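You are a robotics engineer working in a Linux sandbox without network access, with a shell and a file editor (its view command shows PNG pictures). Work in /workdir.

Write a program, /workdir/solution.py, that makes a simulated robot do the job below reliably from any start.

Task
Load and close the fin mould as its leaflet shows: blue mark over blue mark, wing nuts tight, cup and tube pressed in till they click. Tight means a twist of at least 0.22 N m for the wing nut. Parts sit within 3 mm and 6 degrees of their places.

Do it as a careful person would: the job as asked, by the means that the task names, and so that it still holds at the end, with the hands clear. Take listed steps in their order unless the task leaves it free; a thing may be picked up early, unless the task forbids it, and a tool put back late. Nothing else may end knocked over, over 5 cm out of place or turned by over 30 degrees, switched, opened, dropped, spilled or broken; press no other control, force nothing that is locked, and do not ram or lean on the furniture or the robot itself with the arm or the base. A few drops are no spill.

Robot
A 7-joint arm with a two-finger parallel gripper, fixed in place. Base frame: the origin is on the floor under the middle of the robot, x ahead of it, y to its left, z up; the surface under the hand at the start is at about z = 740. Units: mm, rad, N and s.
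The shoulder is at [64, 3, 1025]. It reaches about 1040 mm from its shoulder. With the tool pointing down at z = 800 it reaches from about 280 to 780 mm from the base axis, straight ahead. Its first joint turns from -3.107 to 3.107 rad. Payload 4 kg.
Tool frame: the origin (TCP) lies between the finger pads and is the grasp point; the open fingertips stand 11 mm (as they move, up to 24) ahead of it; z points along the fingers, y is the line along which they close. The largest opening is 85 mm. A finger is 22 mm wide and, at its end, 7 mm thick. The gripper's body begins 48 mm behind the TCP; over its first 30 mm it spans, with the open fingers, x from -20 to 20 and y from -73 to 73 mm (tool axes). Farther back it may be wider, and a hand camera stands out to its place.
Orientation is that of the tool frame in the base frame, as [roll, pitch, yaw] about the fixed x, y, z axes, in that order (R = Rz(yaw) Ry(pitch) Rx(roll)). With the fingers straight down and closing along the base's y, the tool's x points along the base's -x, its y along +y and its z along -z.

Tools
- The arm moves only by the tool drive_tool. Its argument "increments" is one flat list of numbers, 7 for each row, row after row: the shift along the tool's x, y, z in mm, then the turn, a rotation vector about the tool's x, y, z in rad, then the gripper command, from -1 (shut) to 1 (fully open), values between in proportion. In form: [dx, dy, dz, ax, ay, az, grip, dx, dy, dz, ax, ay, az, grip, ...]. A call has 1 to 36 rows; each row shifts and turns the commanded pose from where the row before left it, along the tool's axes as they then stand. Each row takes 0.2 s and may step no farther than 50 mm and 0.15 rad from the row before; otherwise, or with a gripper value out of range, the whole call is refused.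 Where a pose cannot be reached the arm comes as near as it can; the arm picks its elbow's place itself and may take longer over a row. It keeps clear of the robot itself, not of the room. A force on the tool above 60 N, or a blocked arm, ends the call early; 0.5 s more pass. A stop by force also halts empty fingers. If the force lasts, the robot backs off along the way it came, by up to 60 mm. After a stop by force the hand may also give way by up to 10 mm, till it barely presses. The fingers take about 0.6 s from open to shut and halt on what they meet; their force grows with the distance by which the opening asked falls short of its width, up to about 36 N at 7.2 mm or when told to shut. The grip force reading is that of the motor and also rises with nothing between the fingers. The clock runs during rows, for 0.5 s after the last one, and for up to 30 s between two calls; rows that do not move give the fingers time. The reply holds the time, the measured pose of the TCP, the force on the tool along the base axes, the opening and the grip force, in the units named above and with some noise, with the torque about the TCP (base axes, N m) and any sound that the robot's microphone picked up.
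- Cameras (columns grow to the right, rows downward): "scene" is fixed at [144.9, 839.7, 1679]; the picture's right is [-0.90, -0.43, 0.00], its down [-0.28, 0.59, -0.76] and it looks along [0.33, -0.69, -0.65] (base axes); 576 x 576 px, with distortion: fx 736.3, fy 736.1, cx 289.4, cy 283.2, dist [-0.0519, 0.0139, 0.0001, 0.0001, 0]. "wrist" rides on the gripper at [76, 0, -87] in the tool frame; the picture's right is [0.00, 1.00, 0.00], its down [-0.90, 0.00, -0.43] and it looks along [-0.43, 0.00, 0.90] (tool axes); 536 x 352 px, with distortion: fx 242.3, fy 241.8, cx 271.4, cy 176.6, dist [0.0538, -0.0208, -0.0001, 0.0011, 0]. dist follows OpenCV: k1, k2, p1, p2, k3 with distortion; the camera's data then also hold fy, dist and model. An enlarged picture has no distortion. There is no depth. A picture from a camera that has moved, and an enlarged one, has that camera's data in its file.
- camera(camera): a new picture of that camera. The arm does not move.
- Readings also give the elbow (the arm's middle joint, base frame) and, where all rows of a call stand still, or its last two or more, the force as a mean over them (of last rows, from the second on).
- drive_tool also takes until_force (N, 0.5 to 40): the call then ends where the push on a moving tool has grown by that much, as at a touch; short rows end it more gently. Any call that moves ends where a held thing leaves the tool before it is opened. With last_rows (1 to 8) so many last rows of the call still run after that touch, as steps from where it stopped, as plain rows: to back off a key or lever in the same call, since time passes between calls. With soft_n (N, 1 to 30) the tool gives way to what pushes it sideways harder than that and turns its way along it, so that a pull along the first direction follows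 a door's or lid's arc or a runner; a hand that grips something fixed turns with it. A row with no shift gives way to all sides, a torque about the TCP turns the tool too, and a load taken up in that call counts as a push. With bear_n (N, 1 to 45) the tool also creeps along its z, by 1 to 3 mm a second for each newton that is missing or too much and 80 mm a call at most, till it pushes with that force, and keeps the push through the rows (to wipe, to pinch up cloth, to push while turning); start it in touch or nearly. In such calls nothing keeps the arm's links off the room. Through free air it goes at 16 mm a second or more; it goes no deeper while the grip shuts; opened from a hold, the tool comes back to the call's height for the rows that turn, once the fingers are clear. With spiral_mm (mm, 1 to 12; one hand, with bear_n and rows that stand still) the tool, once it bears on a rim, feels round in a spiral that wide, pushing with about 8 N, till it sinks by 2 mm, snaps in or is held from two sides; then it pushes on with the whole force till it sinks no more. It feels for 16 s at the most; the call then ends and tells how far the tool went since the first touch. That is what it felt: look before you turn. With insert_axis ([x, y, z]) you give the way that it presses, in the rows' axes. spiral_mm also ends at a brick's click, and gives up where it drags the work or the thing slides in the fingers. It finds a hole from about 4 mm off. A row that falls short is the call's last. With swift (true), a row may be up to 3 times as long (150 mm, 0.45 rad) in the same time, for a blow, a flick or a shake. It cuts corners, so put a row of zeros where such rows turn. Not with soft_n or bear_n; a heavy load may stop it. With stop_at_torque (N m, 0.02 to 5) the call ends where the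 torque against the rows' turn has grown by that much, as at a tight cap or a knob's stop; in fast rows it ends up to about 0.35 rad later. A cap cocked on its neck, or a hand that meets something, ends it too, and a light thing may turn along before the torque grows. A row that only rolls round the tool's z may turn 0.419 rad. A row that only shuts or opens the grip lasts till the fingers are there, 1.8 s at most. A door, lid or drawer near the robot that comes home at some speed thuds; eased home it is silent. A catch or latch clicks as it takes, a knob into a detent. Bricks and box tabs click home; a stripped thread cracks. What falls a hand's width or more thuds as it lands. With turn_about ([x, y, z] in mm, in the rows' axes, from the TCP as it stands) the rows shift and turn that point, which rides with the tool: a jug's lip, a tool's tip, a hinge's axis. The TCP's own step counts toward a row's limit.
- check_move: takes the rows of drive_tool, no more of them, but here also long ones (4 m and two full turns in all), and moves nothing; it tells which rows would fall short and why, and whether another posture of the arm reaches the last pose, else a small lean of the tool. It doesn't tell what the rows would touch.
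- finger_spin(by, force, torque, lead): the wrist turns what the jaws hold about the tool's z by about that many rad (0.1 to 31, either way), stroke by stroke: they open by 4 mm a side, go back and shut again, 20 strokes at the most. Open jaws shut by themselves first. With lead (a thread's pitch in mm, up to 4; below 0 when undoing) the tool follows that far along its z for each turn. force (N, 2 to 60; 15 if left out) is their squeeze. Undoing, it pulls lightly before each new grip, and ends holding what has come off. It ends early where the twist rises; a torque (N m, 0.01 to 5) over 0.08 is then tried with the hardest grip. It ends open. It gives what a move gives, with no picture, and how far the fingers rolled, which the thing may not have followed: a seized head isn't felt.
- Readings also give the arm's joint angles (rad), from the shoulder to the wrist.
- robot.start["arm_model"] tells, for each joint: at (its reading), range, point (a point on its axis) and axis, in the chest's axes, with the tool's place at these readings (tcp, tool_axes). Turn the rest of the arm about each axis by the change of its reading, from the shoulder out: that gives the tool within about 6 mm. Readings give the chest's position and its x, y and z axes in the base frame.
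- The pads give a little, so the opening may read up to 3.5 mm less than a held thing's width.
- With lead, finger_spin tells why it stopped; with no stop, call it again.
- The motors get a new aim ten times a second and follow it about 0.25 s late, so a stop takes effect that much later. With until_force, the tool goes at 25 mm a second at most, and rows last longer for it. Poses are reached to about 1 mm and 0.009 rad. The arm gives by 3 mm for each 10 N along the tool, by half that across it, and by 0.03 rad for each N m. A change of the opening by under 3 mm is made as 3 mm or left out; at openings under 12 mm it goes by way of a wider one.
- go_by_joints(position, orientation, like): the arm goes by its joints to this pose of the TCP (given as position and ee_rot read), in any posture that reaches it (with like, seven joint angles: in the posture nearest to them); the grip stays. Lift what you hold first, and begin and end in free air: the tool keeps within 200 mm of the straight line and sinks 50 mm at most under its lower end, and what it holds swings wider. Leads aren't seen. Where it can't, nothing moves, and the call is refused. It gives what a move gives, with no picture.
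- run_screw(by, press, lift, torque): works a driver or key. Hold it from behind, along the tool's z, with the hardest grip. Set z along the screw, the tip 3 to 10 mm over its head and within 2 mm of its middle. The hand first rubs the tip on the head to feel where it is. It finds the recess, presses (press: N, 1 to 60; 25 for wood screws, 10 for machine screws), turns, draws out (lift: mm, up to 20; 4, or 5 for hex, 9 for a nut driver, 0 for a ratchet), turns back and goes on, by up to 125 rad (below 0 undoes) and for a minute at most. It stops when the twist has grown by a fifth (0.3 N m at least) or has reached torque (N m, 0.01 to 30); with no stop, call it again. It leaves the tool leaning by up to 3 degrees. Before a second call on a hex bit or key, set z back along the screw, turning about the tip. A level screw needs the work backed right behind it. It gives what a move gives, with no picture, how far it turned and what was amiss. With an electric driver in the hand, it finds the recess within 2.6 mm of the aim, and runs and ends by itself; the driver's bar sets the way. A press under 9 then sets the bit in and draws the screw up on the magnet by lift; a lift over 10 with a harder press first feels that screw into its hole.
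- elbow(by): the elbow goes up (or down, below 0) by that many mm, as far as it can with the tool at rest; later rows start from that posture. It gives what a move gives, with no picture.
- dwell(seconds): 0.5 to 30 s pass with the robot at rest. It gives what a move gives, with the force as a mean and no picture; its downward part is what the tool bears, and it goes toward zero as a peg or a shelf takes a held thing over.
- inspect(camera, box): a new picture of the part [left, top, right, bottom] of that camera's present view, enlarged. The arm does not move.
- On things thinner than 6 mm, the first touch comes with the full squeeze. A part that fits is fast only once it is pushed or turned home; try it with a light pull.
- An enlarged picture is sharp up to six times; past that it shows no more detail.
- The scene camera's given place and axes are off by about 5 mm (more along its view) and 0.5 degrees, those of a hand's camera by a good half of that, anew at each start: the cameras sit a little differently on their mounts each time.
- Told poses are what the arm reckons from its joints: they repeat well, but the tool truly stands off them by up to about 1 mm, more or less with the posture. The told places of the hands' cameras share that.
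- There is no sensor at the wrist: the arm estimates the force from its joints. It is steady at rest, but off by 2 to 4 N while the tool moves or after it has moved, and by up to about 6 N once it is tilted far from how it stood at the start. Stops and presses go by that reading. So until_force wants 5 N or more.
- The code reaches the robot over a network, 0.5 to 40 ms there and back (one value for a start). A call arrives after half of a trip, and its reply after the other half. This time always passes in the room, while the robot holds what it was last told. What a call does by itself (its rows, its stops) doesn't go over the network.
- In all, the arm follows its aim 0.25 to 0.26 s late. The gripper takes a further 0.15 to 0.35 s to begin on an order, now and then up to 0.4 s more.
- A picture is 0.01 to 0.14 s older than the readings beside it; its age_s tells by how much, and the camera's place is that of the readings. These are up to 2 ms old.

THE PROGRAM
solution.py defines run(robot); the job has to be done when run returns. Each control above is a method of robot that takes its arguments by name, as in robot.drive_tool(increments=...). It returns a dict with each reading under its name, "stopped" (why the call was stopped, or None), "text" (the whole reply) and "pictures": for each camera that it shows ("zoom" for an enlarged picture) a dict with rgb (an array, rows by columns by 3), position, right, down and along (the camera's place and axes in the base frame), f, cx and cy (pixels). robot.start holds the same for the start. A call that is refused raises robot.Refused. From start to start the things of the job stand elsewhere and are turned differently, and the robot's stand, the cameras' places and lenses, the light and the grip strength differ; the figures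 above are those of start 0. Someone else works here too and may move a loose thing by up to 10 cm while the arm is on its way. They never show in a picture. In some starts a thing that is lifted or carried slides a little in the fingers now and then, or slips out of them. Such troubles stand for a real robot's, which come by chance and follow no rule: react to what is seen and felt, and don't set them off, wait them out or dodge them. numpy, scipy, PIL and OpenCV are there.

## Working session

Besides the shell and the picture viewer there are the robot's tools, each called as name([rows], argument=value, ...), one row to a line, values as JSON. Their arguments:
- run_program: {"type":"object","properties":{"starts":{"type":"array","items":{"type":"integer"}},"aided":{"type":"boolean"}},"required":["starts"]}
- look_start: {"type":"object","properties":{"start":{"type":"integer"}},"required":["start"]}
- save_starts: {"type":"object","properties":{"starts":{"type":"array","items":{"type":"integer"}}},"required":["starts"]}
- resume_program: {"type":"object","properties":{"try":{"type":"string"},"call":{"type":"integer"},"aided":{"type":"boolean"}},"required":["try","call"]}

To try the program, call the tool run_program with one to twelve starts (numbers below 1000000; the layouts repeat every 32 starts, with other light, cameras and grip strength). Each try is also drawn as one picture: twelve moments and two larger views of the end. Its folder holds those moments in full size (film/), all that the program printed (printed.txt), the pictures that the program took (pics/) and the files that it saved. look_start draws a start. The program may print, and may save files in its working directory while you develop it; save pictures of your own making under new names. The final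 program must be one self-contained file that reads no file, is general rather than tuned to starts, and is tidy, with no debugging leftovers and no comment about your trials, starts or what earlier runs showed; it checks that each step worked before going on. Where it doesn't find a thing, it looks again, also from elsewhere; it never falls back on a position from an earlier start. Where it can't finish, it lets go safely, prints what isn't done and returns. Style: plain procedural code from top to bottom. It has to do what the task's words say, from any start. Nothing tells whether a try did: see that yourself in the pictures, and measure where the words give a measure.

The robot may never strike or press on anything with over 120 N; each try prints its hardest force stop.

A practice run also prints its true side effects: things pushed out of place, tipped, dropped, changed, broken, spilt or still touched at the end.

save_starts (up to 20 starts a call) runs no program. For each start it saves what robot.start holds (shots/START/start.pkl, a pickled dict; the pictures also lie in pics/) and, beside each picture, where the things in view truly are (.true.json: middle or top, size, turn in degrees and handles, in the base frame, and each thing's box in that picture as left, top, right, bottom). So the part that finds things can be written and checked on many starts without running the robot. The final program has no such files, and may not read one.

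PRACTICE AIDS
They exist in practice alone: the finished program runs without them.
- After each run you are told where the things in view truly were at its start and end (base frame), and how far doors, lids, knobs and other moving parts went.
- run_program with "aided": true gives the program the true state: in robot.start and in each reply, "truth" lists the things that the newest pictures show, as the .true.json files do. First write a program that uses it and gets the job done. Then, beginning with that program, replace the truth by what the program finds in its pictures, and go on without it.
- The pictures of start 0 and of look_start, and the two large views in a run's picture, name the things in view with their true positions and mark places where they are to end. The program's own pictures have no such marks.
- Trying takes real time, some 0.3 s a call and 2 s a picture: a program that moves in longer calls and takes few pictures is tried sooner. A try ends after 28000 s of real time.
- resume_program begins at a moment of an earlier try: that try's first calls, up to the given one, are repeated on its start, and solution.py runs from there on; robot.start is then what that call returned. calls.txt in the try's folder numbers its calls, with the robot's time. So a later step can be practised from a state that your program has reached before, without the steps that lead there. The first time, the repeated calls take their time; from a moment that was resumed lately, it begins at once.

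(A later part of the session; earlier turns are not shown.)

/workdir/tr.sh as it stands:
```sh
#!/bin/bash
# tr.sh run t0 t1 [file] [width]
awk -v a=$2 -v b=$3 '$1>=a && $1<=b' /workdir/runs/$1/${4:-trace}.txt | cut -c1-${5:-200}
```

run_program(starts=[2,17,1,14,18,44,35,37,39,42,45,51])

```text
start 2: the program ran to its end; ended at 880 s after 618 calls; force stops 0; side effects: none; picture: runs/031_start2/film.png
truly, at the start (base frame, mm): fin mould middle [571.0, 60.0, 770.0], turned -180.0 degrees; steel dowel middle [761.0, -273.0, 758.0], turned 166.0 degrees; steel dowel middle [728.0, -41.0, 758.0], turned 112.0 degrees; brass bush middle [543.0, -222.0, 749.0], turned -87.0 degrees; brass bush middle [744.0, 25.0, 749.0], turned -168.0 degrees; green fin core middle [494.0, -119.0, 749.0], turned 148.0 degrees; mould top middle [586.0, 351.0, 764.0], turned -75.0 degrees; wing nut middle [639.0, -157.0, 751.0], turned -109.0 degrees; wing nut middle [493.0, -233.0, 751.0], turned -49.0 degrees; red pouring cup middle [758.0, -228.0, 755.0], turned 100.0 degrees; white vent tube middle [704.0, -192.0, 775.0], turned -91.0 degrees
truly, at the end (base frame, mm): fin mould middle [571.0, 62.0, 770.0], turned -179.0 degrees; steel dowel middle [481.0, 25.0, 776.0], turned 127.0 degrees; steel dowel middle [661.0, 27.0, 776.0], turned 126.0 degrees; mould top middle [571.0, 62.0, 798.0], turned -179.0 degrees; wing nut middle [664.0, 71.0, 803.0], turned -87.0 degrees; wing nut middle [476.0, 68.0, 803.0], turned 95.0 degrees; red pouring cup middle [620.0, 70.0, 804.0], turned -58.0 degrees; white vent tube middle [519.0, 48.0, 809.0], turned -95.0 degrees; drilled block middle [704.0, -173.0, 749.0], turned -91.0 degrees
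truly, parts that move: brown mailer left inner wall turns from 90 (shut) to 0 (open) degrees: 0 at the start, 0 to 0 on the way, 0 at the end; brown mailer left wall top turns from 90 (shut) to 0 (open) degrees: 0 at the start, 0 to 0 on the way, 0 at the end; brown mailer left outer wall turns from 90 (shut) to 0 (open) degrees: -0 at the start, -0 to -0 on the way, -0 at the end; brown mailer left front ear turns from 90 (shut) to 0 (open) degrees: -0 at the start, -0 to -0 on the way, -0 at the end
254 At the nut: the nut slipped out of the fingers
880 The mould is loaded and closed.

start 17: the program ran to its end; ended at 833 s after 576 calls; force stops 0; side effects: none; picture: runs/031_start17/film.png
truly, at the start (base frame, mm): fin mould middle [658.0, 129.0, 770.0], turned -176.0 degrees; steel dowel middle [789.0, -276.0, 758.0], turned -34.0 degrees; steel dowel middle [669.0, -20.0, 758.0], turned 13.0 degrees; brass bush middle [428.0, 98.0, 749.0], turned 108.0 degrees; brass bush middle [646.0, -283.0, 749.0], turned -101.0 degrees; green fin core middle [526.0, -182.0, 749.0], turned 44.0 degrees; mould top middle [678.0, 348.0, 764.0], turned -161.0 degrees; wing nut middle [521.0, -7.0, 751.0], turned 116.0 degrees; wing nut middle [564.0, -80.0, 751.0], turned -149.0 degrees; red pouring cup middle [803.0, -97.0, 755.0], turned 107.0 degrees; white vent tube middle [731.0, -182.0, 775.0], turned -94.0 degrees
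truly, at the end (base frame, mm): fin mould middle [658.0, 129.0, 770.0], turned -176.0 degrees; steel dowel middle [570.0, 87.0, 776.0], turned 59.0 degrees; mould top middle [657.0, 129.0, 798.0], turned -176.0 degrees; wing nut middle [751.0, 144.0, 803.0], turned -87.0 degrees; wing nut middle [563.0, 131.0, 803.0], turned -85.0 degrees; red pouring cup middle [707.0, 140.0, 804.0], turned 161.0 degrees; white vent tube middle [606.0, 113.0, 809.0], turned -62.0 degrees; drilled block middle [732.0, -164.0, 749.0], turned -94.0 degrees; fin mould leaflet middle [981.0, 34.0, 873.0], turned -90.0 degrees
truly, parts that move: brown mailer left inner wall turns from 90 (shut) to 0 (open) degrees: 0 at the start, 0 to 0 on the way, 0 at the end; brown mailer left wall top turns from 90 (shut) to 0 (open) degrees: 0 at the start, 0 to 0 on the way, 0 at the end; brown mailer left outer wall turns from 90 (shut) to 0 (open) degrees: -0 at the start, -0 to -0 on the way, -0 at the end
833 The mould is loaded and closed.

start 1: the program ran to its end; ended at 852 s after 604 calls; force stops 0; side effects: none; picture: runs/031_start1/film.png
truly, at the start (base frame, mm): fin mould middle [640.0, 109.0, 770.0], turned 161.0 degrees; steel dowel middle [509.0, -38.0, 758.0], turned -146.0 degrees; steel dowel middle [428.0, 28.0, 758.0], turned -132.0 degrees; brass bush middle [434.0, -22.0, 749.0], turned -84.0 degrees; brass bush middle [460.0, 22.0, 749.0], turned 2.0 degrees; green fin core middle [427.0, -190.0, 749.0], turned -147.0 degrees; mould top middle [617.0, 407.0, 764.0], turned -123.0 degrees; wing nut middle [562.0, -167.0, 751.0], turned -154.0 degrees; wing nut middle [586.0, -85.0, 751.0], turned -89.0 degrees; red pouring cup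 middle [654.0, -306.0, 755.0], turned 0.0 degrees; white vent tube middle [708.0, -177.0, 775.0], turned -117.0 degrees
truly, at the end (base frame, mm): fin mould middle [640.0, 109.0, 770.0], turned 161.0 degrees; steel dowel middle [713.0, 45.0, 776.0], turned -143.0 degrees; steel dowel middle [544.0, 105.0, 776.0], turned -160.0 degrees; mould top middle [641.0, 109.0, 798.0], turned 161.0 degrees; wing nut middle [554.0, 148.0, 803.0], turned -76.0 degrees; wing nut middle [732.0, 85.0, 803.0], turned 87.0 degrees; red pouring cup middle [691.0, 100.0, 804.0], turned 33.0 degrees; white vent tube middle [588.0, 114.0, 809.0], turned -114.0 degrees; drilled block middle [716.0, -161.0, 749.0], turned -117.0 degrees; fin mould leaflet middle [926.0, 58.0, 873.0], turned -97.0 degrees
truly, parts that move: brown mailer left inner wall turns from 90 (shut) to 0 (open) degrees: 0 at the start, 0 to 0 on the way, 0 at the end; brown mailer left wall top turns from 90 (shut) to 0 (open) degrees: 0 at the start, 0 to 0 on the way, 0 at the end; brown mailer left outer wall turns from 90 (shut) to 0 (open) degrees: -0 at the start, -0 to -0 on the way, -0 at the end; brown mailer left front ear turns from 90 (shut) to 0 (open) degrees: -0 at the start, -0 to -0 on the way, -0 at the end; brown mailer left back ear turns from 90 (shut) to 0 (open) degrees: 0 at the start, 0 to 0 on the way, 0 at the end
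639 At the cup: the cup is not where it was
852 The mould is loaded and closed.

start 14: the program ran to its end; ended at 764 s after 514 calls; force stops 0; side effects: none; picture: runs/031_start14/film.png
truly, at the start (base frame, mm): fin mould middle [534.0, 74.0, 770.0], turned -108.0 degrees; steel dowel middle [403.0, -298.0, 758.0], turned 23.0 degrees; steel dowel middle [559.0, -114.0, 758.0], turned 121.0 degrees; brass bush middle [345.0, -136.0, 749.0], turned 95.0 degrees; brass bush middle [459.0, -305.0, 749.0], turned -129.0 degrees; green fin core middle [339.0, -39.0, 749.0], turned 102.0 degrees; mould top middle [477.0, 358.0, 764.0], turned 52.0 degrees; wing nut middle [496.0, -209.0, 751.0], turned 1.0 degrees; wing nut middle [459.0, -101.0, 751.0], turned -153.0 degrees; red pouring cup middle [579.0, -294.0, 759.0], turned -32.0 degrees; white vent tube middle [605.0, -198.0, 775.0], turned -90.0 degrees; drilled block middle [605.0, -180.0, 749.0], turned -90.0 degrees; zinc anode middle [415.0, -380.0, 748.0], turned -10.0 degrees; black cleat middle [535.0, -380.0, 748.0], turned 5.0 degrees; fin mould leaflet middle [804.0, 54.0, 873.0], turned -77.0 degrees
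truly, at the end (base frame, mm): fin mould middle [531.0, 74.0, 770.0], turned -108.0 degrees; steel dowel middle [537.0, -23.0, 776.0], turned 72.0 degrees; steel dowel middle [592.0, 149.0, 776.0], turned 151.0 degrees; brass bush middle [532.0, 123.0, 774.0], turned -76.0 degrees; mould top middle [530.0, 74.0, 798.0], turned -108.0 degrees; wing nut middle [494.0, -13.0, 803.0], turned 92.0 degrees; wing nut middle [552.0, 166.0, 803.0], turned -83.0 degrees; red pouring cup middle [538.0, 124.0, 804.0], turned -26.0 degrees; white vent tube middle [526.0, 21.0, 809.0], turned -26.0 degrees; drilled block middle [605.0, -180.0, 749.0], turned -90.0 degrees; fin mould leaflet middle [804.0, 54.0, 873.0], turned -77.0 degrees
truly, parts that move: brown mailer left inner wall turns from 90 (shut) to 0 (open) degrees: 0 at the start, 0 to 0 on the way, 0 at the end; brown mailer left wall top turns from 90 (shut) to 0 (open) degrees: 0 at the start, 0 to 0 on the way, 0 at the end; brown mailer left back ear turns from 90 (shut) to 0 (open) degrees: 0 at the start, 0 to 0 on the way, 0 at the end
764 The mould is loaded and closed.

start 18: the program ran to its end; ended at 793 s after 530 calls; force stops 0; side effects: none; picture: runs/031_start18/film.png
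truly, at the start (base frame, mm): fin mould middle [680.0, 15.0, 770.0], turned -30.0 degrees; steel dowel middle [642.0, -207.0, 758.0], turned -1.0 degrees; steel dowel middle [404.0, -180.0, 758.0], turned -161.0 degrees; brass bush middle [517.0, -166.0, 749.0], turned -170.0 degrees; brass bush middle [637.0, -354.0, 749.0], turned 152.0 degrees; green fin core middle [495.0, -319.0, 749.0], turned -6.0 degrees; mould top middle [564.0, 352.0, 764.0], turned 27.0 degrees; wing nut middle [525.0, -231.0, 751.0], turned -169.0 degrees; wing nut middle [820.0, -166.0, 751.0], turned -82.0 degrees; red pouring cup middle [745.0, -164.0, 755.0], turned 180.0 degrees; white vent tube middle [705.0, -248.0, 775.0], turned -90.0 degrees; drilled block middle [705.0, -230.0, 749.0], turned -90.0 degrees
truly, at the end (base frame, mm): fin mould middle [680.0, 14.0, 770.0], turned -31.0 degrees; steel dowel middle [621.0, 91.0, 776.0], turned 28.0 degrees; steel dowel middle [776.0, -1.0, 776.0], turned 106.0 degrees; mould top middle [680.0, 14.0, 798.0], turned -31.0 degrees; wing nut middle [595.0, 55.0, 803.0], turned -90.0 degrees; wing nut middle [757.0, -40.0, 803.0], turned 77.0 degrees; red pouring cup middle [633.0, 33.0, 804.0], turned 43.0 degrees; white vent tube middle [732.0, -1.0, 809.0], turned -18.0 degrees; fin mould leaflet middle [968.0, -76.0, 873.0], turned -90.0 degrees; drilled block middle [705.0, -230.0, 749.0], turned -90.0 degrees
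truly, parts that move: brown mailer left inner wall turns from 90 (shut) to 0 (open) degrees: 0 at the start, 0 to 0 on the way, 0 at the end; brown mailer left wall top turns from 90 (shut) to 0 (open) degrees: 0 at the start, 0 to 0 on the way, 0 at the end; brown mailer left outer wall turns from 90 (shut) to 0 (open) degrees: -0 at the start, -0 to -0 on the way, -0 at the end
793 The mould is loaded and closed.

start 44: the program ran to its end; ended at 833 s after 560 calls; force stops 0; side effects: none; picture: runs/031_start44/film.png
truly, at the start (base frame, mm): fin mould middle [526.0, 65.0, 770.0], turned -93.0 degrees; steel dowel middle [382.0, 170.0, 758.0], turned 139.0 degrees; steel dowel middle [393.0, 109.0, 758.0], turned 32.0 degrees; brass bush middle [406.0, -72.0, 749.0], turned -163.0 degrees; brass bush middle [623.0, -125.0, 749.0], turned -44.0 degrees; green fin core middle [530.0, -219.0, 749.0], turned 38.0 degrees; mould top middle [660.0, 289.0, 764.0], turned -2.0 degrees; wing nut middle [650.0, 75.0, 751.0], turned -97.0 degrees; wing nut middle [566.0, -109.0, 751.0], turned 124.0 degrees; red pouring cup middle [738.0, -41.0, 755.0], turned -143.0 degrees; white vent tube middle [715.0, -172.0, 775.0], turned -78.0 degrees; zinc anode middle [465.0, -380.0, 748.0], turned -10.0 degrees; black cleat middle [585.0, -380.0, 748.0], turned 5.0 degrees; drilled block middle [711.0, -154.0, 749.0], turned -78.0 degrees
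truly, at the end (base frame, mm): fin mould middle [526.0, 64.0, 770.0], turned -93.0 degrees; steel dowel middle [558.0, -28.0, 776.0], turned 21.0 degrees; steel dowel middle [566.0, 152.0, 776.0], turned -51.0 degrees; mould top middle [526.0, 64.0, 798.0], turned -93.0 degrees; wing nut middle [522.0, 159.0, 803.0], turned 103.0 degrees; wing nut middle [514.0, -29.0, 803.0], turned -94.0 degrees; red pouring cup middle [521.0, 114.0, 804.0], turned -5.0 degrees; white vent tube middle [537.0, 11.0, 809.0], turned -105.0 degrees; drilled block middle [711.0, -154.0, 749.0], turned -78.0 degrees; fin mould leaflet middle [902.0, -57.0, 873.0], turned -83.0 degrees
truly, parts that move: brown mailer left inner wall turns from 90 (shut) to 0 (open) degrees: 0 at the start, 0 to 0 on the way, 0 at the end; brown mailer left wall top turns from 90 (shut) to 0 (open) degrees: 0 at the start, 0 to 0 on the way, 0 at the end; brown mailer left outer wall turns from 90 (shut) to 0 (open) degrees: -0 at the start, -0 to -0 on the way, -0 at the end
127 At the bush: the bush is not where it was
833 The mould is loaded and closed.

start 35: the program ran to its end; ended at 830 s after 589 calls; force stops 0; side effects: none; picture: runs/031_start35/film.png
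truly, at the start (base frame, mm): fin mould middle [491.0, 72.0, 770.0], turned -91.0 degrees; steel dowel middle [618.0, -44.0, 758.0], turned 29.0 degrees; steel dowel middle [427.0, -137.0, 758.0], turned 36.0 degrees; brass bush middle [628.0, 137.0, 749.0], turned -159.0 degrees; brass bush middle [437.0, -183.0, 749.0], turned 164.0 degrees; green fin core middle [351.0, -129.0, 749.0], turned -89.0 degrees; mould top middle [427.0, 397.0, 764.0], turned 145.0 degrees; wing nut middle [468.0, -97.0, 751.0], turned -9.0 degrees; wing nut middle [353.0, -1.0, 751.0], turned 27.0 degrees; red pouring cup middle [519.0, -210.0, 755.0], turned 23.0 degrees; white vent tube middle [618.0, -207.0, 775.0], turned -98.0 degrees; fin mould leaflet middle [821.0, 110.0, 873.0], turned -79.0 degrees
truly, at the end (base frame, mm): fin mould middle [491.0, 73.0, 770.0], turned -91.0 degrees; steel dowel middle [529.0, 162.0, 776.0], turned 55.0 degrees; steel dowel middle [525.0, -18.0, 776.0], turned 18.0 degrees; mould top middle [492.0, 73.0, 798.0], turned -91.0 degrees; wing nut middle [481.0, -21.0, 803.0], turned 88.0 degrees; wing nut middle [485.0, 167.0, 803.0], turned 103.0 degrees; red pouring cup middle [485.0, 123.0, 804.0], turned -100.0 degrees; white vent tube middle [503.0, 21.0, 809.0], turned -99.0 degrees; fin mould leaflet middle [821.0, 110.0, 873.0], turned -79.0 degrees; drilled block middle [621.0, -189.0, 749.0], turned -99.0 degrees
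truly, parts that move: brown mailer left inner wall turns from 90 (shut) to 0 (open) degrees: 0 at the start, 0 to 0 on the way, 0 at the end; brown mailer left wall top turns from 90 (shut) to 0 (open) degrees: 0 at the start, 0 to 0 on the way, 0 at the end; brown mailer left back ear turns from 90 (shut) to 0 (open) degrees: 0 at the start, 0 to 0 on the way, 0 at the end; brown mailer left lid wing turns from 90 (shut) to 0 (open) degrees: 0 at the start, 0 to 0 on the way, 0 at the end
658 At the cup: the cup slipped out of the fingers
830 The mould is loaded and closed.

start 37: the program ran to its end; ended at 874 s after 600 calls; force stops 0; side effects: none; picture: runs/031_start37/film.png
truly, at the start (base frame, mm): fin mould middle [660.0, 60.0, 770.0], turned -97.0 degrees; steel dowel middle [755.0, -208.0, 758.0], turned 117.0 degrees; steel dowel middle [533.0, -110.0, 758.0], turned 119.0 degrees; brass bush middle [540.0, -167.0, 749.0], turned -140.0 degrees; brass bush middle [583.0, -293.0, 749.0], turned -124.0 degrees; green fin core middle [358.0, -283.0, 749.0], turned -103.0 degrees; mould top middle [443.0, 172.0, 764.0], turned 118.0 degrees; wing nut middle [522.0, 3.0, 751.0], turned 137.0 degrees; wing nut middle [522.0, -260.0, 751.0], turned 104.0 degrees; red pouring cup middle [441.0, -277.0, 755.0], turned -145.0 degrees; white vent tube middle [659.0, -253.0, 775.0], turned -87.0 degrees; drilled block middle [658.0, -235.0, 749.0], turned -87.0 degrees; zinc anode middle [465.0, -430.0, 748.0], turned -10.0 degrees
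truly, at the end (base frame, mm): fin mould middle [656.0, 74.0, 770.0], turned -95.0 degrees; steel dowel middle [684.0, -19.0, 776.0], turned 141.0 degrees; steel dowel middle [700.0, 160.0, 776.0], turned 165.0 degrees; mould top middle [657.0, 73.0, 798.0], turned -95.0 degrees; wing nut middle [657.0, 168.0, 803.0], turned -78.0 degrees; wing nut middle [640.0, -19.0, 803.0], turned -94.0 degrees; red pouring cup middle [653.0, 124.0, 804.0], turned 13.0 degrees; white vent tube middle [665.0, 20.0, 809.0], turned -77.0 degrees; fin mould leaflet middle [912.0, -1.0, 873.0], turned -89.0 degrees; drilled block middle [658.0, -235.0, 749.0], turned -87.0 degrees
truly, parts that move: brown mailer left inner wall turns from 90 (shut) to 0 (open) degrees: 0 at the start, 0 to 0 on the way, 0 at the end; brown mailer left wall top turns from 90 (shut) to 0 (open) degrees: 0 at the start, 0 to 0 on the way, 0 at the end; brown mailer left outer wall turns from 90 (shut) to 0 (open) degrees: -0 at the start, -0 to -0 on the way, -0 at the end
328 At the nut: the nut slipped out of the fingers
329 At the nut: stopped in row 4: the held thing left the tool; the commanded pose is now the measured one
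874 The mould is loaded and closed.

start 39: the program ran to its end; ended at 768 s after 535 calls; force stops 0; side effects: none; picture: runs/031_start39/film.png
truly, at the start (base frame, mm): fin mould middle [489.0, 144.0, 770.0], turned 81.0 degrees; steel dowel middle [471.0, -56.0, 758.0], turned 12.0 degrees; steel dowel middle [582.0, -35.0, 758.0], turned 124.0 degrees; brass bush middle [663.0, 121.0, 749.0], turned 141.0 degrees; brass bush middle [518.0, -171.0, 749.0], turned -140.0 degrees; green fin core middle [418.0, -184.0, 749.0], turned -91.0 degrees; mould top middle [480.0, 428.0, 764.0], turned -101.0 degrees; wing nut middle [493.0, -108.0, 751.0], turned 115.0 degrees; wing nut middle [674.0, 185.0, 751.0], turned 99.0 degrees; red pouring cup middle [534.0, -230.0, 755.0], turned 129.0 degrees; white vent tube middle [678.0, -95.0, 775.0], turned -72.0 degrees; zinc anode middle [465.0, -330.0, 748.0], turned -10.0 degrees; black cleat middle [585.0, -330.0, 748.0], turned 5.0 degrees; brown mailer left inner wall middle [480.0, -446.0, 741.0], turned to 0.0 degrees (shut 90.0, open 0.0); brown mailer left wall top middle [480.0, -480.0, 741.0], turned to 0.0 degrees (shut 90.0, open 0.0); drilled block middle [672.0, -78.0, 749.0], turned -72.0 degrees
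truly, at the end (base frame, mm): fin mould middle [487.0, 144.0, 770.0], turned 82.0 degrees; steel dowel middle [438.0, 60.0, 776.0], turned 21.0 degrees; steel dowel middle [464.0, 238.0, 776.0], turned 145.0 degrees; mould top middle [486.0, 143.0, 798.0], turned 82.0 degrees; wing nut middle [481.0, 49.0, 803.0], turned -89.0 degrees; wing nut middle [508.0, 235.0, 803.0], turned 107.0 degrees; red pouring cup middle [487.0, 93.0, 804.0], turned 168.0 degrees; white vent tube middle [481.0, 197.0, 809.0], turned -40.0 degrees; drilled block middle [673.0, -78.0, 749.0], turned -72.0 degrees
truly, parts that move: brown mailer left inner wall turns from 90 (shut) to 0 (open) degrees: 0 at the start, 0 to 0 on the way, 0 at the end; brown mailer left wall top turns from 90 (shut) to 0 (open) degrees: 0 at the start, 0 to 0 on the way, 0 at the end; brown mailer left outer wall turns from 90 (shut) to 0 (open) degrees: -0 at the start, -0 to -0 on the way, -0 at the end; brown mailer left back ear turns from 90 (shut) to 0 (open) degrees: 0 at the start, 0 to 0 on the way, 0 at the end
768 The mould is loaded and closed.

start 42: the program ran to its end; ended at 773 s after 524 calls; force stops 0; side effects: none; picture: runs/031_start42/film.png
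truly, at the start (base frame, mm): fin mould middle [539.0, 42.0, 770.0], turned 88.0 degrees; steel dowel middle [472.0, -195.0, 758.0], turned 52.0 degrees; steel dowel middle [406.0, -106.0, 758.0], turned 121.0 degrees; brass bush middle [413.0, -32.0, 749.0], turned 56.0 degrees; brass bush middle [503.0, -136.0, 749.0], turned 79.0 degrees; green fin core middle [400.0, 79.0, 749.0], turned -76.0 degrees; mould top middle [532.0, 301.0, 764.0], turned -30.0 degrees; wing nut middle [738.0, -54.0, 751.0], turned -44.0 degrees; wing nut middle [678.0, 150.0, 751.0], turned 134.0 degrees; red pouring cup middle [579.0, -122.0, 755.0], turned -67.0 degrees; white vent tube middle [668.0, -130.0, 775.0], turned -86.0 degrees; drilled block middle [667.0, -112.0, 749.0], turned -86.0 degrees; black cleat middle [585.0, -330.0, 748.0], turned 5.0 degrees; zinc anode middle [465.0, -330.0, 748.0], turned -10.0 degrees; fin mould leaflet middle [890.0, 27.0, 873.0], turned -89.0 degrees
truly, at the end (base frame, mm): fin mould middle [539.0, 42.0, 770.0], turned 89.0 degrees; steel dowel middle [506.0, 133.0, 776.0], turned 102.0 degrees; steel dowel middle [501.0, -47.0, 776.0], turned 49.0 degrees; mould top middle [540.0, 42.0, 798.0], turned 89.0 degrees; wing nut middle [545.0, -52.0, 803.0], turned 73.0 degrees; wing nut middle [550.0, 136.0, 803.0], turned -76.0 degrees; red pouring cup middle [547.0, -8.0, 804.0], turned 179.0 degrees; white vent tube middle [528.0, 95.0, 809.0], turned -61.0 degrees; drilled block middle [667.0, -112.0, 749.0], turned -86.0 degrees; fin mould leaflet middle [890.0, 27.0, 873.0], turned -89.0 degrees
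truly, parts that move: brown mailer left inner wall turns from 90 (shut) to 0 (open) degrees: 0 at the start, 0 to 0 on the way, 0 at the end; brown mailer left wall top turns from 90 (shut) to 0 (open) degrees: 0 at the start, 0 to 0 on the way, 0 at the end; brown mailer left outer wall turns from 90 (shut) to 0 (open) degrees: -0 at the start, -0 to -0 on the way, -0 at the end; brown mailer left back ear turns from 90 (shut) to 0 (open) degrees: 0 at the start, 0 to 0 on the way, 0 at the end
773 The mould is loaded and closed.

start 45: the program ran to its end; ended at 917 s after 652 calls; force stops 0; side effects: none; picture: runs/031_start45/film.png
truly, at the start (base frame, mm): fin mould middle [520.0, 228.0, 770.0], turned -15.0 degrees; steel dowel middle [487.0, -69.0, 758.0], turned 88.0 degrees; steel dowel middle [559.0, -66.0, 758.0], turned 80.0 degrees; brass bush middle [708.0, -89.0, 749.0], turned -141.0 degrees; brass bush middle [751.0, -67.0, 749.0], turned 78.0 degrees; green fin core middle [362.0, -152.0, 749.0], turned 168.0 degrees; mould top middle [465.0, 452.0, 764.0], turned -23.0 degrees; wing nut middle [485.0, -167.0, 751.0], turned 44.0 degrees; wing nut middle [454.0, 76.0, 751.0], turned 98.0 degrees; red pouring cup middle [369.0, -64.0, 755.0], turned 63.0 degrees; white vent tube middle [606.0, -52.0, 775.0], turned -90.0 degrees; drilled block middle [606.0, -34.0, 749.0], turned -90.0 degrees; fin mould leaflet middle [797.0, 245.0, 873.0], turned -88.0 degrees
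truly, at the end (base frame, mm): fin mould middle [520.0, 228.0, 770.0], turned -15.0 degrees; steel dowel middle [443.0, 287.0, 776.0], turned 129.0 degrees; steel dowel middle [617.0, 239.0, 776.0], turned 106.0 degrees; mould top middle [521.0, 229.0, 798.0], turned -15.0 degrees; wing nut middle [609.0, 195.0, 803.0], turned 103.0 degrees; wing nut middle [427.0, 245.0, 803.0], turned -117.0 degrees; red pouring cup middle [471.0, 234.0, 804.0], turned 60.0 degrees; white vent tube middle [574.0, 227.0, 809.0], turned -27.0 degrees; fin mould leaflet middle [797.0, 245.0, 873.0], turned -88.0 degrees; drilled block middle [606.0, -34.0, 749.0], turned -90.0 degrees
truly, parts that move: brown mailer left inner wall turns from 90 (shut) to 0 (open) degrees: 0 at the start, 0 to 0 on the way, 0 at the end; brown mailer left wall top turns from 90 (shut) to 0 (open) degrees: 0 at the start, 0 to 0 on the way, 0 at the end; brown mailer left back ear turns from 90 (shut) to 0 (open) degrees: 0 at the start, 0 to 0 on the way, 0 at the end; brown mailer left lid wing turns from 90 (shut) to 0 (open) degrees: 0 at the start, 0 to 0 on the way, 0 at the end; brown mailer left outer wall turns from 90 (shut) to 0 (open) degrees: -0 at the start, -0 to -0 on the way, -0 at the end; brown mailer back wall turns from 90 (shut) to 0 (open) degrees: -0 at the start, -0 to -0 on the way, -0 at the end; brown mailer left front ear turns from 90 (shut) to 0 (open) degrees: -0 at the start, -0 to -0 on the way, -0 at the end
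126 At the bush: the bush is not where it was
209 At the bush: no bush is to be seen
917 The mould is loaded and closed.

start 51: the program ran to its end; ended at 1293 s after 950 calls; force stops 0; side effects: none; picture: runs/031_start51/film.png
truly, at the start (base frame, mm): fin mould middle [436.0, 122.0, 770.0], turned 75.0 degrees; steel dowel middle [646.0, -240.0, 758.0], turned -40.0 degrees; steel dowel middle [306.0, -328.0, 758.0], turned 110.0 degrees; brass bush middle [444.0, -96.0, 749.0], turned 13.0 degrees; brass bush middle [364.0, -313.0, 749.0], turned 157.0 degrees; green fin core middle [423.0, -220.0, 749.0], turned -158.0 degrees; mould top middle [656.0, 45.0, 764.0], turned 85.0 degrees; wing nut middle [659.0, -378.0, 751.0], turned 81.0 degrees; wing nut middle [489.0, -397.0, 751.0], turned 45.0 degrees; red pouring cup middle [539.0, -191.0, 755.0], turned 51.0 degrees; white vent tube middle [605.0, -298.0, 775.0], turned -90.0 degrees; fin mould leaflet middle [850.0, -33.0, 873.0], turned -94.0 degrees
truly, at the end (base frame, mm): fin mould middle [435.0, 123.0, 770.0], turned 75.0 degrees; steel dowel middle [424.0, 220.0, 776.0], turned 19.0 degrees; steel dowel middle [378.0, 45.0, 776.0], turned -153.0 degrees; mould top middle [436.0, 123.0, 798.0], turned 75.0 degrees; wing nut middle [467.0, 212.0, 803.0], turned 107.0 degrees; wing nut middle [419.0, 30.0, 803.0], turned 94.0 degrees; red pouring cup middle [431.0, 73.0, 804.0], turned 106.0 degrees; white vent tube middle [437.0, 177.0, 809.0], turned -31.0 degrees
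truly, parts that move: brown mailer left inner wall turns from 90 (shut) to 0 (open) degrees: 0 at the start, 0 to 0 on the way, 0 at the end; brown mailer left lid wing turns from 90 (shut) to 0 (open) degrees: 0 at the start, 0 to 0 on the way, 0 at the end
224 At the bush: the bush does not go home
372 At the bush: the bush does not go home
418 At the bush: the bush cannot be gripped where it is
487 At the bush: the bush cannot be gripped where it is
660 At the top: the top is not where it was
1293 The mould is loaded and closed.
```

```bash
cd /workdir && ./tr.sh 031_start51 150 620 trace 260
```

```text
 152.5   fit_mould(..,..) -> True [436.0,122.1,740.0 h75 t0.0] q0.79 n314 #19
 152.5 find_in_seat(bush) -> [413.4,80.4,767.6 h76 t0.8] dz 2.1 proud 2.2 q0.80 n85 #20
 161.7   lower(15.62,14,2) -> True [413.5,80.7,806.4 h-30 t0.2] F[1.7, -0.1, -0.3] Tz-0.02 w0.0 q[ 0.   0.5 -0.7]
 163.0 press(bush,[413.4,80.4,767.6 h76 t0.8],14) -> None [412.8,80.2,834.1 h-30 t0.3] F[1.7, -0.6, -1.5] Tz0.01 w0.0 q[ 0.1  0.6 -0.7]
 170.2   fit_mould(..,..) -> True [436.1,122.1,740.0 h75 t0.0] q0.79 n314 #21
 170.2 find_in_seat(bush) -> [413.6,80.5,767.9 h76 t0.9] dz 2.4 proud 2.5 q0.80 n85 #22
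 179.7   lower(16.52,14,2) -> True [414.2,80.5,806.3 h-30 t0.2] F[2.3, -0.3, 0.5] Tz0.01 w0.0 q[ 0.   0.5 -0.7]
 181.0 press(bush,[413.6,80.5,767.9 h76 t0.9],14) -> None [413.4,80.3,834.0 h-30 t0.2] F[1.3, -0.8, -1.1] Tz-0.03 w0.0 q[ 0.   0.6 -0.7]
 188.2   fit_mould(..,..) -> True [435.8,122.1,740.0 h75 t0.0] q0.80 n351 #23
 188.2 find_in_seat(bush) -> [413.3,80.4,767.5 h76 t0.7] dz 2.0 proud 2.1 q0.82 n85 #24
 197.6   lower(16.82,14,2) -> True [413.3,80.7,806.0 h-30 t0.3] F[0.9, -1.3, 1.2] Tz-0.09 w0.0 q[ 0.   0.5 -0.7]
 198.9 press(bush,[413.3,80.4,767.5 h76 t0.7],14) -> None [413.4,80.0,834.2 h-30 t0.2] F[1.2, 0.0, -0.9] Tz-0.03 w0.0 q[ 0.   0.6 -0.7]
 206.1   fit_mould(..,..) -> True [436.1,122.2,740.0 h75 t0.0] q0.80 n315 #25
 206.1 find_in_seat(bush) -> [413.4,80.6,767.7 h76 t0.7] dz 2.2 proud 2.3 q0.80 n85 #26
 214.8   lower(16.32,14,2) -> True [414.0,80.4,806.4 h-30 t0.0] F[1.5, -1.3, 2.5] Tz-0.06 w0.0 q[ 0.   0.5 -0.7]
 216.1 press(bush,[413.4,80.6,767.7 h76 t0.7],14) -> None [413.7,80.4,833.9 h-30 t0.1] F[-0.4, -1.9, -1.1] Tz0.04 w0.0 q[ 0.   0.6 -0.7]
 223.5   fit_mould(..,..) -> True [435.9,122.2,740.0 h75 t0.0] q0.80 n314 #27
 223.5 find_in_seat(bush) -> [413.3,80.6,767.9 h76 t0.8] dz 2.4 proud 2.5 q0.81 n85 #28
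 223.5 >> At the bush: the bush does not go home
 234.7 unwind() -> None 
 255.1   fit_mould(..) -> True [435.3,122.3,740.0 h75 t0.0] q0.00 n0 #29
 255.1 survey() -> None top[656.6,44.9,740.0 h85 t0.0] core[466.7,-201.6,740.0 h-159 t0.0] cup[523.1,-178.6,755.1 h114 t87.2] tube[605.1,-297.5,750.0 h-44 t0.0] block[605.1,-277.7,740.0 h-90 t0.0] nut[659.1,-377.4,740.0 h80 t0.0] nut[488.8,-396.5,740.0 h45 t0.
 268.7 recheck(bush[412.7,79.5,767.9 h75 t0.8],..,6,3) -> None q0.84 n85 #30
 268.7 plan_move(bush[412.8,80.1,766.7 h75 t0.8],..,False,0) -> way(c2.71 w14 o28 pick[415.8,79.7,800.6 h-15 t8.1] place[414.4,80.6,799.5 h15 t7.5]) 
 271.4   recheck(bush[412.8,80.1,766.7 h-15 t0.8],..,1.50) -> None q0.78 n85 #31
 279.4   measure_load() -> None [ 2.06 -0.04 34.84] z[-0.13 -0.   -0.99] x[ 0.99  0.   -0.13] w13.7 q0.74 n60 #32
 280.6 take(bush[412.8,80.1,766.7 h75 t0.8],way(c2.71 w14 o28 pick[415.8,79.7,800.6 h-15 t8.1] place[414.4,80.6,799.5 h15 t7.5]),..) -> None [416.0,79.3,814.1 h-16 t7.9] F[0.5, -0.8, -3.3] Tz-0.04 w13.7 q[ 0.2  0.8 -0.2]
 283.0   measure_load() -> None [ 2.1  -0.03 34.83] z[-0.13 -0.   -0.99] x[ 0.99  0.   -0.13] w13.7 q0.78 n60 #33
 283.0   fit_mould(..) -> True [436.1,122.5,740.0 h75 t0.0] q0.76 n267 #34
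 287.0 aim(bush,0,0) -> None 
 288.7   lower(17.40,6) -> False [415.0,80.8,801.0 h15 t7.8] F[2.0, 0.0, 2.2] Tz0.07 w13.7 q[0.1 0.7 0.1]
 288.7 sink(bush) -> True left 0.7
 297.7   fit_mould(..,..) -> True [435.9,122.1,740.0 h75 t0.0] q0.80 n349 #35
 297.7 find_in_seat(bush) -> [412.7,80.2,767.6 h76 t0.8] dz 2.1 proud 2.2 q0.81 n85 #36
 307.1   lower(15.62,14,2) -> True [413.2,79.2,806.6 h-30 t0.3] F[0.8, 0.1, -0.9] Tz0.08 w0.0 q[ 0.3  0.5 -0.5]
 308.5 press(bush,[412.7,80.2,767.6 h76 t0.8],14) -> None [412.2,81.3,833.4 h-30 t0.2] F[1.5, -0.5, -3.3] Tz0.02 w0.0 q[ 0.3  0.6 -0.5]
 316.1   fit_mould(..,..) -> True [436.0,122.0,740.0 h75 t0.0] q0.80 n348 #37
 316.1 find_in_seat(bush) -> [412.8,80.2,767.4 h75 t0.7] dz 1.9 proud 2.0 q0.80 n85 #38
 325.9   lower(16.02,14,2) -> True [413.5,80.1,806.3 h-30 t0.2] F[0.8, -0.7, -0.7] Tz0.02 w0.0 q[ 0.2  0.5 -0.5]
 327.2 press(bush,[412.8,80.2,767.4 h75 t0.7],14) -> None [411.6,79.7,833.8 h-30 t0.1] F[0.7, -1.9, -2.7] Tz-0.04 w0.0 q[ 0.3  0.6 -0.5]
 334.6   fit_mould(..,..) -> True [435.9,122.3,740.0 h75 t0.0] q0.81 n350 #39
 334.6 find_in_seat(bush) -> [413.0,80.4,768.4 h76 t1.1] dz 2.9 proud 3.1 q0.80 n85 #40
 344.0   lower(16.22,14,2) -> True [413.7,80.0,806.2 h-30 t0.1] F[0.5, -0.6, 0.6] Tz0.2 w0.0 q[ 0.2  0.5 -0.6]
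 345.3 press(bush,[413.0,80.4,768.4 h76 t1.1],14) -> None [413.2,81.0,835.0 h-30 t0.1] F[0.6, 0.0, -1.0] Tz-0.22 w0.0 q[ 0.2  0.6 -0.6]
 352.7   fit_mould(..,..) -> True [435.8,122.3,740.0 h75 t0.0] q0.80 n348 #41
 352.7 find_in_seat(bush) -> [412.5,80.4,767.4 h76 t0.8] dz 1.9 proud 2.0 q0.80 n85 #42
 362.9   lower(17.02,14,2) -> True [412.8,81.4,806.2 h-30 t0.1] F[0.5, -0.3, -1.5] Tz0.03 w0.0 q[ 0.1  0.5 -0.6]
 364.2 press(bush,[412.5,80.4,767.4 h76 t0.8],14) -> None [412.0,79.8,833.8 h-30 t0.0] F[0.6, 0.0, -2.2] Tz-0.14 w0.0 q[ 0.2  0.6 -0.6]
 371.6   fit_mould(..,..) -> True [435.9,122.4,740.0 h75 t0.0] q0.80 n315 #43
 371.6 find_in_seat(bush) -> [412.6,80.5,767.7 h76 t0.9] dz 2.2 proud 2.3 q0.79 n85 #44
 371.6 >> At the bush: the bush does not go home
 382.6 unwind() -> None 
 398.8   fit_mould(..) -> True [435.5,122.1,740.0 h75 t0.0] q0.00 n0 #45
 398.8 survey() -> None top[656.8,44.4,740.0 h85 t0.0] core[466.8,-202.2,740.0 h-158 t0.0] cup[523.4,-180.0,753.6 h39 t89.5] tube[605.4,-297.8,750.0 h-45 t0.0] block[605.2,-277.7,740.0 h-90 t0.0] nut[659.5,-377.9,740.0 h81 t0.0] nut[488.8,-397.0,740.0 h45 t0.0
 398.8 plan_move(bush[362.6,-313.5,739.6 h-58 t0.0],..,False,4) -> way(c99.94 w14 o28 pick[365.3,-313.4,773.6 h2 t7.5] place[520.7,312.6,773.6 h75 t7.5]) VIA
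 414.0   lower(20.20,7) -> False [341.7,-312.7,768.8 h0 t0.3] F[1.7, -0.9, -0.5] Tz0.04 w0.0 q[0.3 0.5 1.2]
 418.5 shove(bush[362.6,-313.5,739.6 h-58 t0.0]) -> None [386.3,-314.3,809.5 h0 t0.4] F[2.1, -1.0, -1.9] Tz-0.1 w0.0 q[0.3 0.7 1.1]
 418.5 >> At the bush: the bush cannot be gripped where it is
 424.9 unwind() -> None 
 442.4   fit_mould(..) -> True [435.5,122.4,740.0 h75 t0.0] q0.00 n0 #46
 468.5   recheck(bush[403.3,-313.3,739.6 h-71 t0.0],..,6,3) -> None q0.86 n85 #47
 468.5 survey() -> None top[656.9,44.2,740.0 h85 t0.0] core[467.1,-202.4,740.0 h-158 t0.0] cup[523.5,-180.2,753.8 h-110 t88.9] tube[605.5,-298.2,750.0 h-43 t0.0] block[605.3,-277.9,740.0 h-90 t0.0] nut[659.3,-378.2,740.0 h81 t0.0] nut[488.7,-397.2,740.0 h46 t0
 472.0 recheck(bush[404.1,-312.5,740.7 h-71 t0.0],..,6,3) -> None q0.86 n85 #48
 472.0 plan_move(bush[403.9,-312.5,740.7 h-71 t0.0],..,False,0) -> way(c99.94 w14 o28 pick[406.3,-313.7,774.6 h-26 t7.5] place[626.9,251.9,773.6 h45 t7.5]) VIA
 482.2   lower(20.20,7) -> False [386.1,-302.1,769.7 h-30 t0.1] F[-0.7, -0.1, 0.1] Tz0.16 w0.0 q[0.4 0.6 0.7]
 486.6 shove(bush[403.9,-312.5,740.7 h-71 t0.0]) -> None [424.2,-324.5,811.9 h-30 t0.4] F[1.5, -1.2, -2.4] Tz-0.1 w0.0 q[0.5 0.8 0.6]
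 486.6 >> At the bush: the bush cannot be gripped where it is
 494.2 unwind() -> None 
 517.0   fit_mould(..) -> True [435.4,122.5,740.0 h75 t0.0] q0.00 n0 #49
 541.0   !! out of reach, approached as far as the arm can: row 1 [413.9,-282.3,832.6 h-135 t0.4] F[0.0, -0.4, -0.5] Tz0.11 w85.1 q[ 0.4  0.8 -1.4]
 543.0   recheck(bush[438.4,-333.0,739.6 h-59 t0.0],..,6,3) -> None q0.87 n85 #50
 543.0 survey() -> None top[656.6,45.0,740.0 h85 t0.0] core[466.6,-201.7,740.0 h-159 t0.0] cup[523.0,-179.1,757.1 h-157 t87.1] tube[604.8,-297.8,750.0 h-47 t0.0] block[604.9,-277.9,740.0 h-90 t0.0] nut[658.9,-377.3,740.0 h80 t0.0] nut[488.6,-396.4,740.0 h45 t0
 555.3 recheck(bush[411.8,79.6,767.7 h74 t0.9],..,6,3) -> None q0.84 n85 #51
 555.3 plan_move(bush[412.7,80.2,767.5 h75 t0.9],..,False,0) -> way(c2.73 w14 o28 pick[415.8,79.7,801.4 h-16 t8.2] place[414.4,80.8,799.5 h15 t7.5]) 
 557.9   recheck(bush[412.7,80.2,767.5 h-15 t0.9],..,1.50) -> None q0.77 n86 #52
 566.4   measure_load() -> None [ 3.22 -0.14 33.73] z[-0.14  0.   -0.99] x[ 0.99  0.01 -0.14] w14.0 q0.77 n61 #53
 567.6 take(bush[412.7,80.2,767.5 h75 t0.9],way(c2.73 w14 o28 pick[415.8,79.7,801.4 h-16 t8.2] place[414.4,80.8,799.5 h15 t7.5]),..) -> None [415.9,79.5,814.6 h-13 t8.7] F[0.7, -1.9, -0.8] Tz0.08 w14.0 q[-0.2  0.8 -0.5]
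 570.4   measure_load() -> None [ 3.09 -0.15 33.74] z[-0.14  0.   -0.99] x[ 0.99  0.01 -0.14] w14.0 q0.76 n61 #54
 570.4   fit_mould(..) -> True [436.4,122.5,740.0 h75 t0.0] q0.75 n267 #55
 574.4 aim(bush,0,0) -> None 
 576.4   lower(17.75,6) -> True [414.9,80.5,801.5 h16 t7.6] F[-0.1, -0.8, 1.0] Tz0.03 w14.0 q[-0.3  0.7 -0.2]
 576.4 sink(bush) -> True left 2.1
 585.2   fit_mould(..,..) -> True [435.8,122.2,740.0 h75 t0.0] q0.79 n317 #56
 585.2 find_in_seat(bush) -> [412.6,79.9,767.1 h75 t0.8] dz 1.6 proud 1.7 q0.81 n85 #57
 585.2 >> The bush is in place.
 590.2 recheck(bush[439.2,-333.1,740.4 h-59 t0.0],..,6,3) -> None q0.87 n86 #58
 590.2 plan_move(bush[439.2,-333.7,740.8 h-59 t0.0],..,False,0) -> way(c1.74 w14 o28 pick[439.2,-333.7,774.9 h-74 t0.0] place[437.3,73.1,799.6 h-30 t0.0]) 
 592.1   recheck(bush[439.2,-333.7,740.8 h-74 t0.0],..,1.50) -> None q0.87 n85 #59
 600.7   measure_load() -> None [-0.09 -0.15 33.62] z[-0.  0. -1.] x[ 1.  0. -0.] w14.0 q0.80 n60 #60
 601.9 take(bush[439.2,-333.7,740.8 h-59 t0.0],way(c1.74 w14 o28 pick[439.2,-333.7,774.9 h-74 t0.0] place[437.3,73.1,799.6 h-30 t0.0]),..) -> None [439.7,-333.6,787.7 h-74 t0.2] F[-0.1, -0.4, -2.3] Tz-0.07 w14.0 q[ 0.1  0.8 -0.5]
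 609.0   measure_load() -> None [-0.53 -0.16 34.34] z[-0.  0. -1.] x[ 1.  0. -0.] w14.0 q0.71 n60 #61
 609.0   fit_mould(..) -> True [435.5,122.3,740.0 h75 t0.0] q0.78 n307 #62
 613.0 aim(bush,0,0) -> None 
 614.8   lower(17.25,6) -> False [438.1,73.1,799.4 h-30 t0.2] F[-0.2, -0.1, 1.1] Tz0.0 w14.0 q[-0.   0.5 -0.8]
 614.8 sink(bush) -> True left -0.4
```

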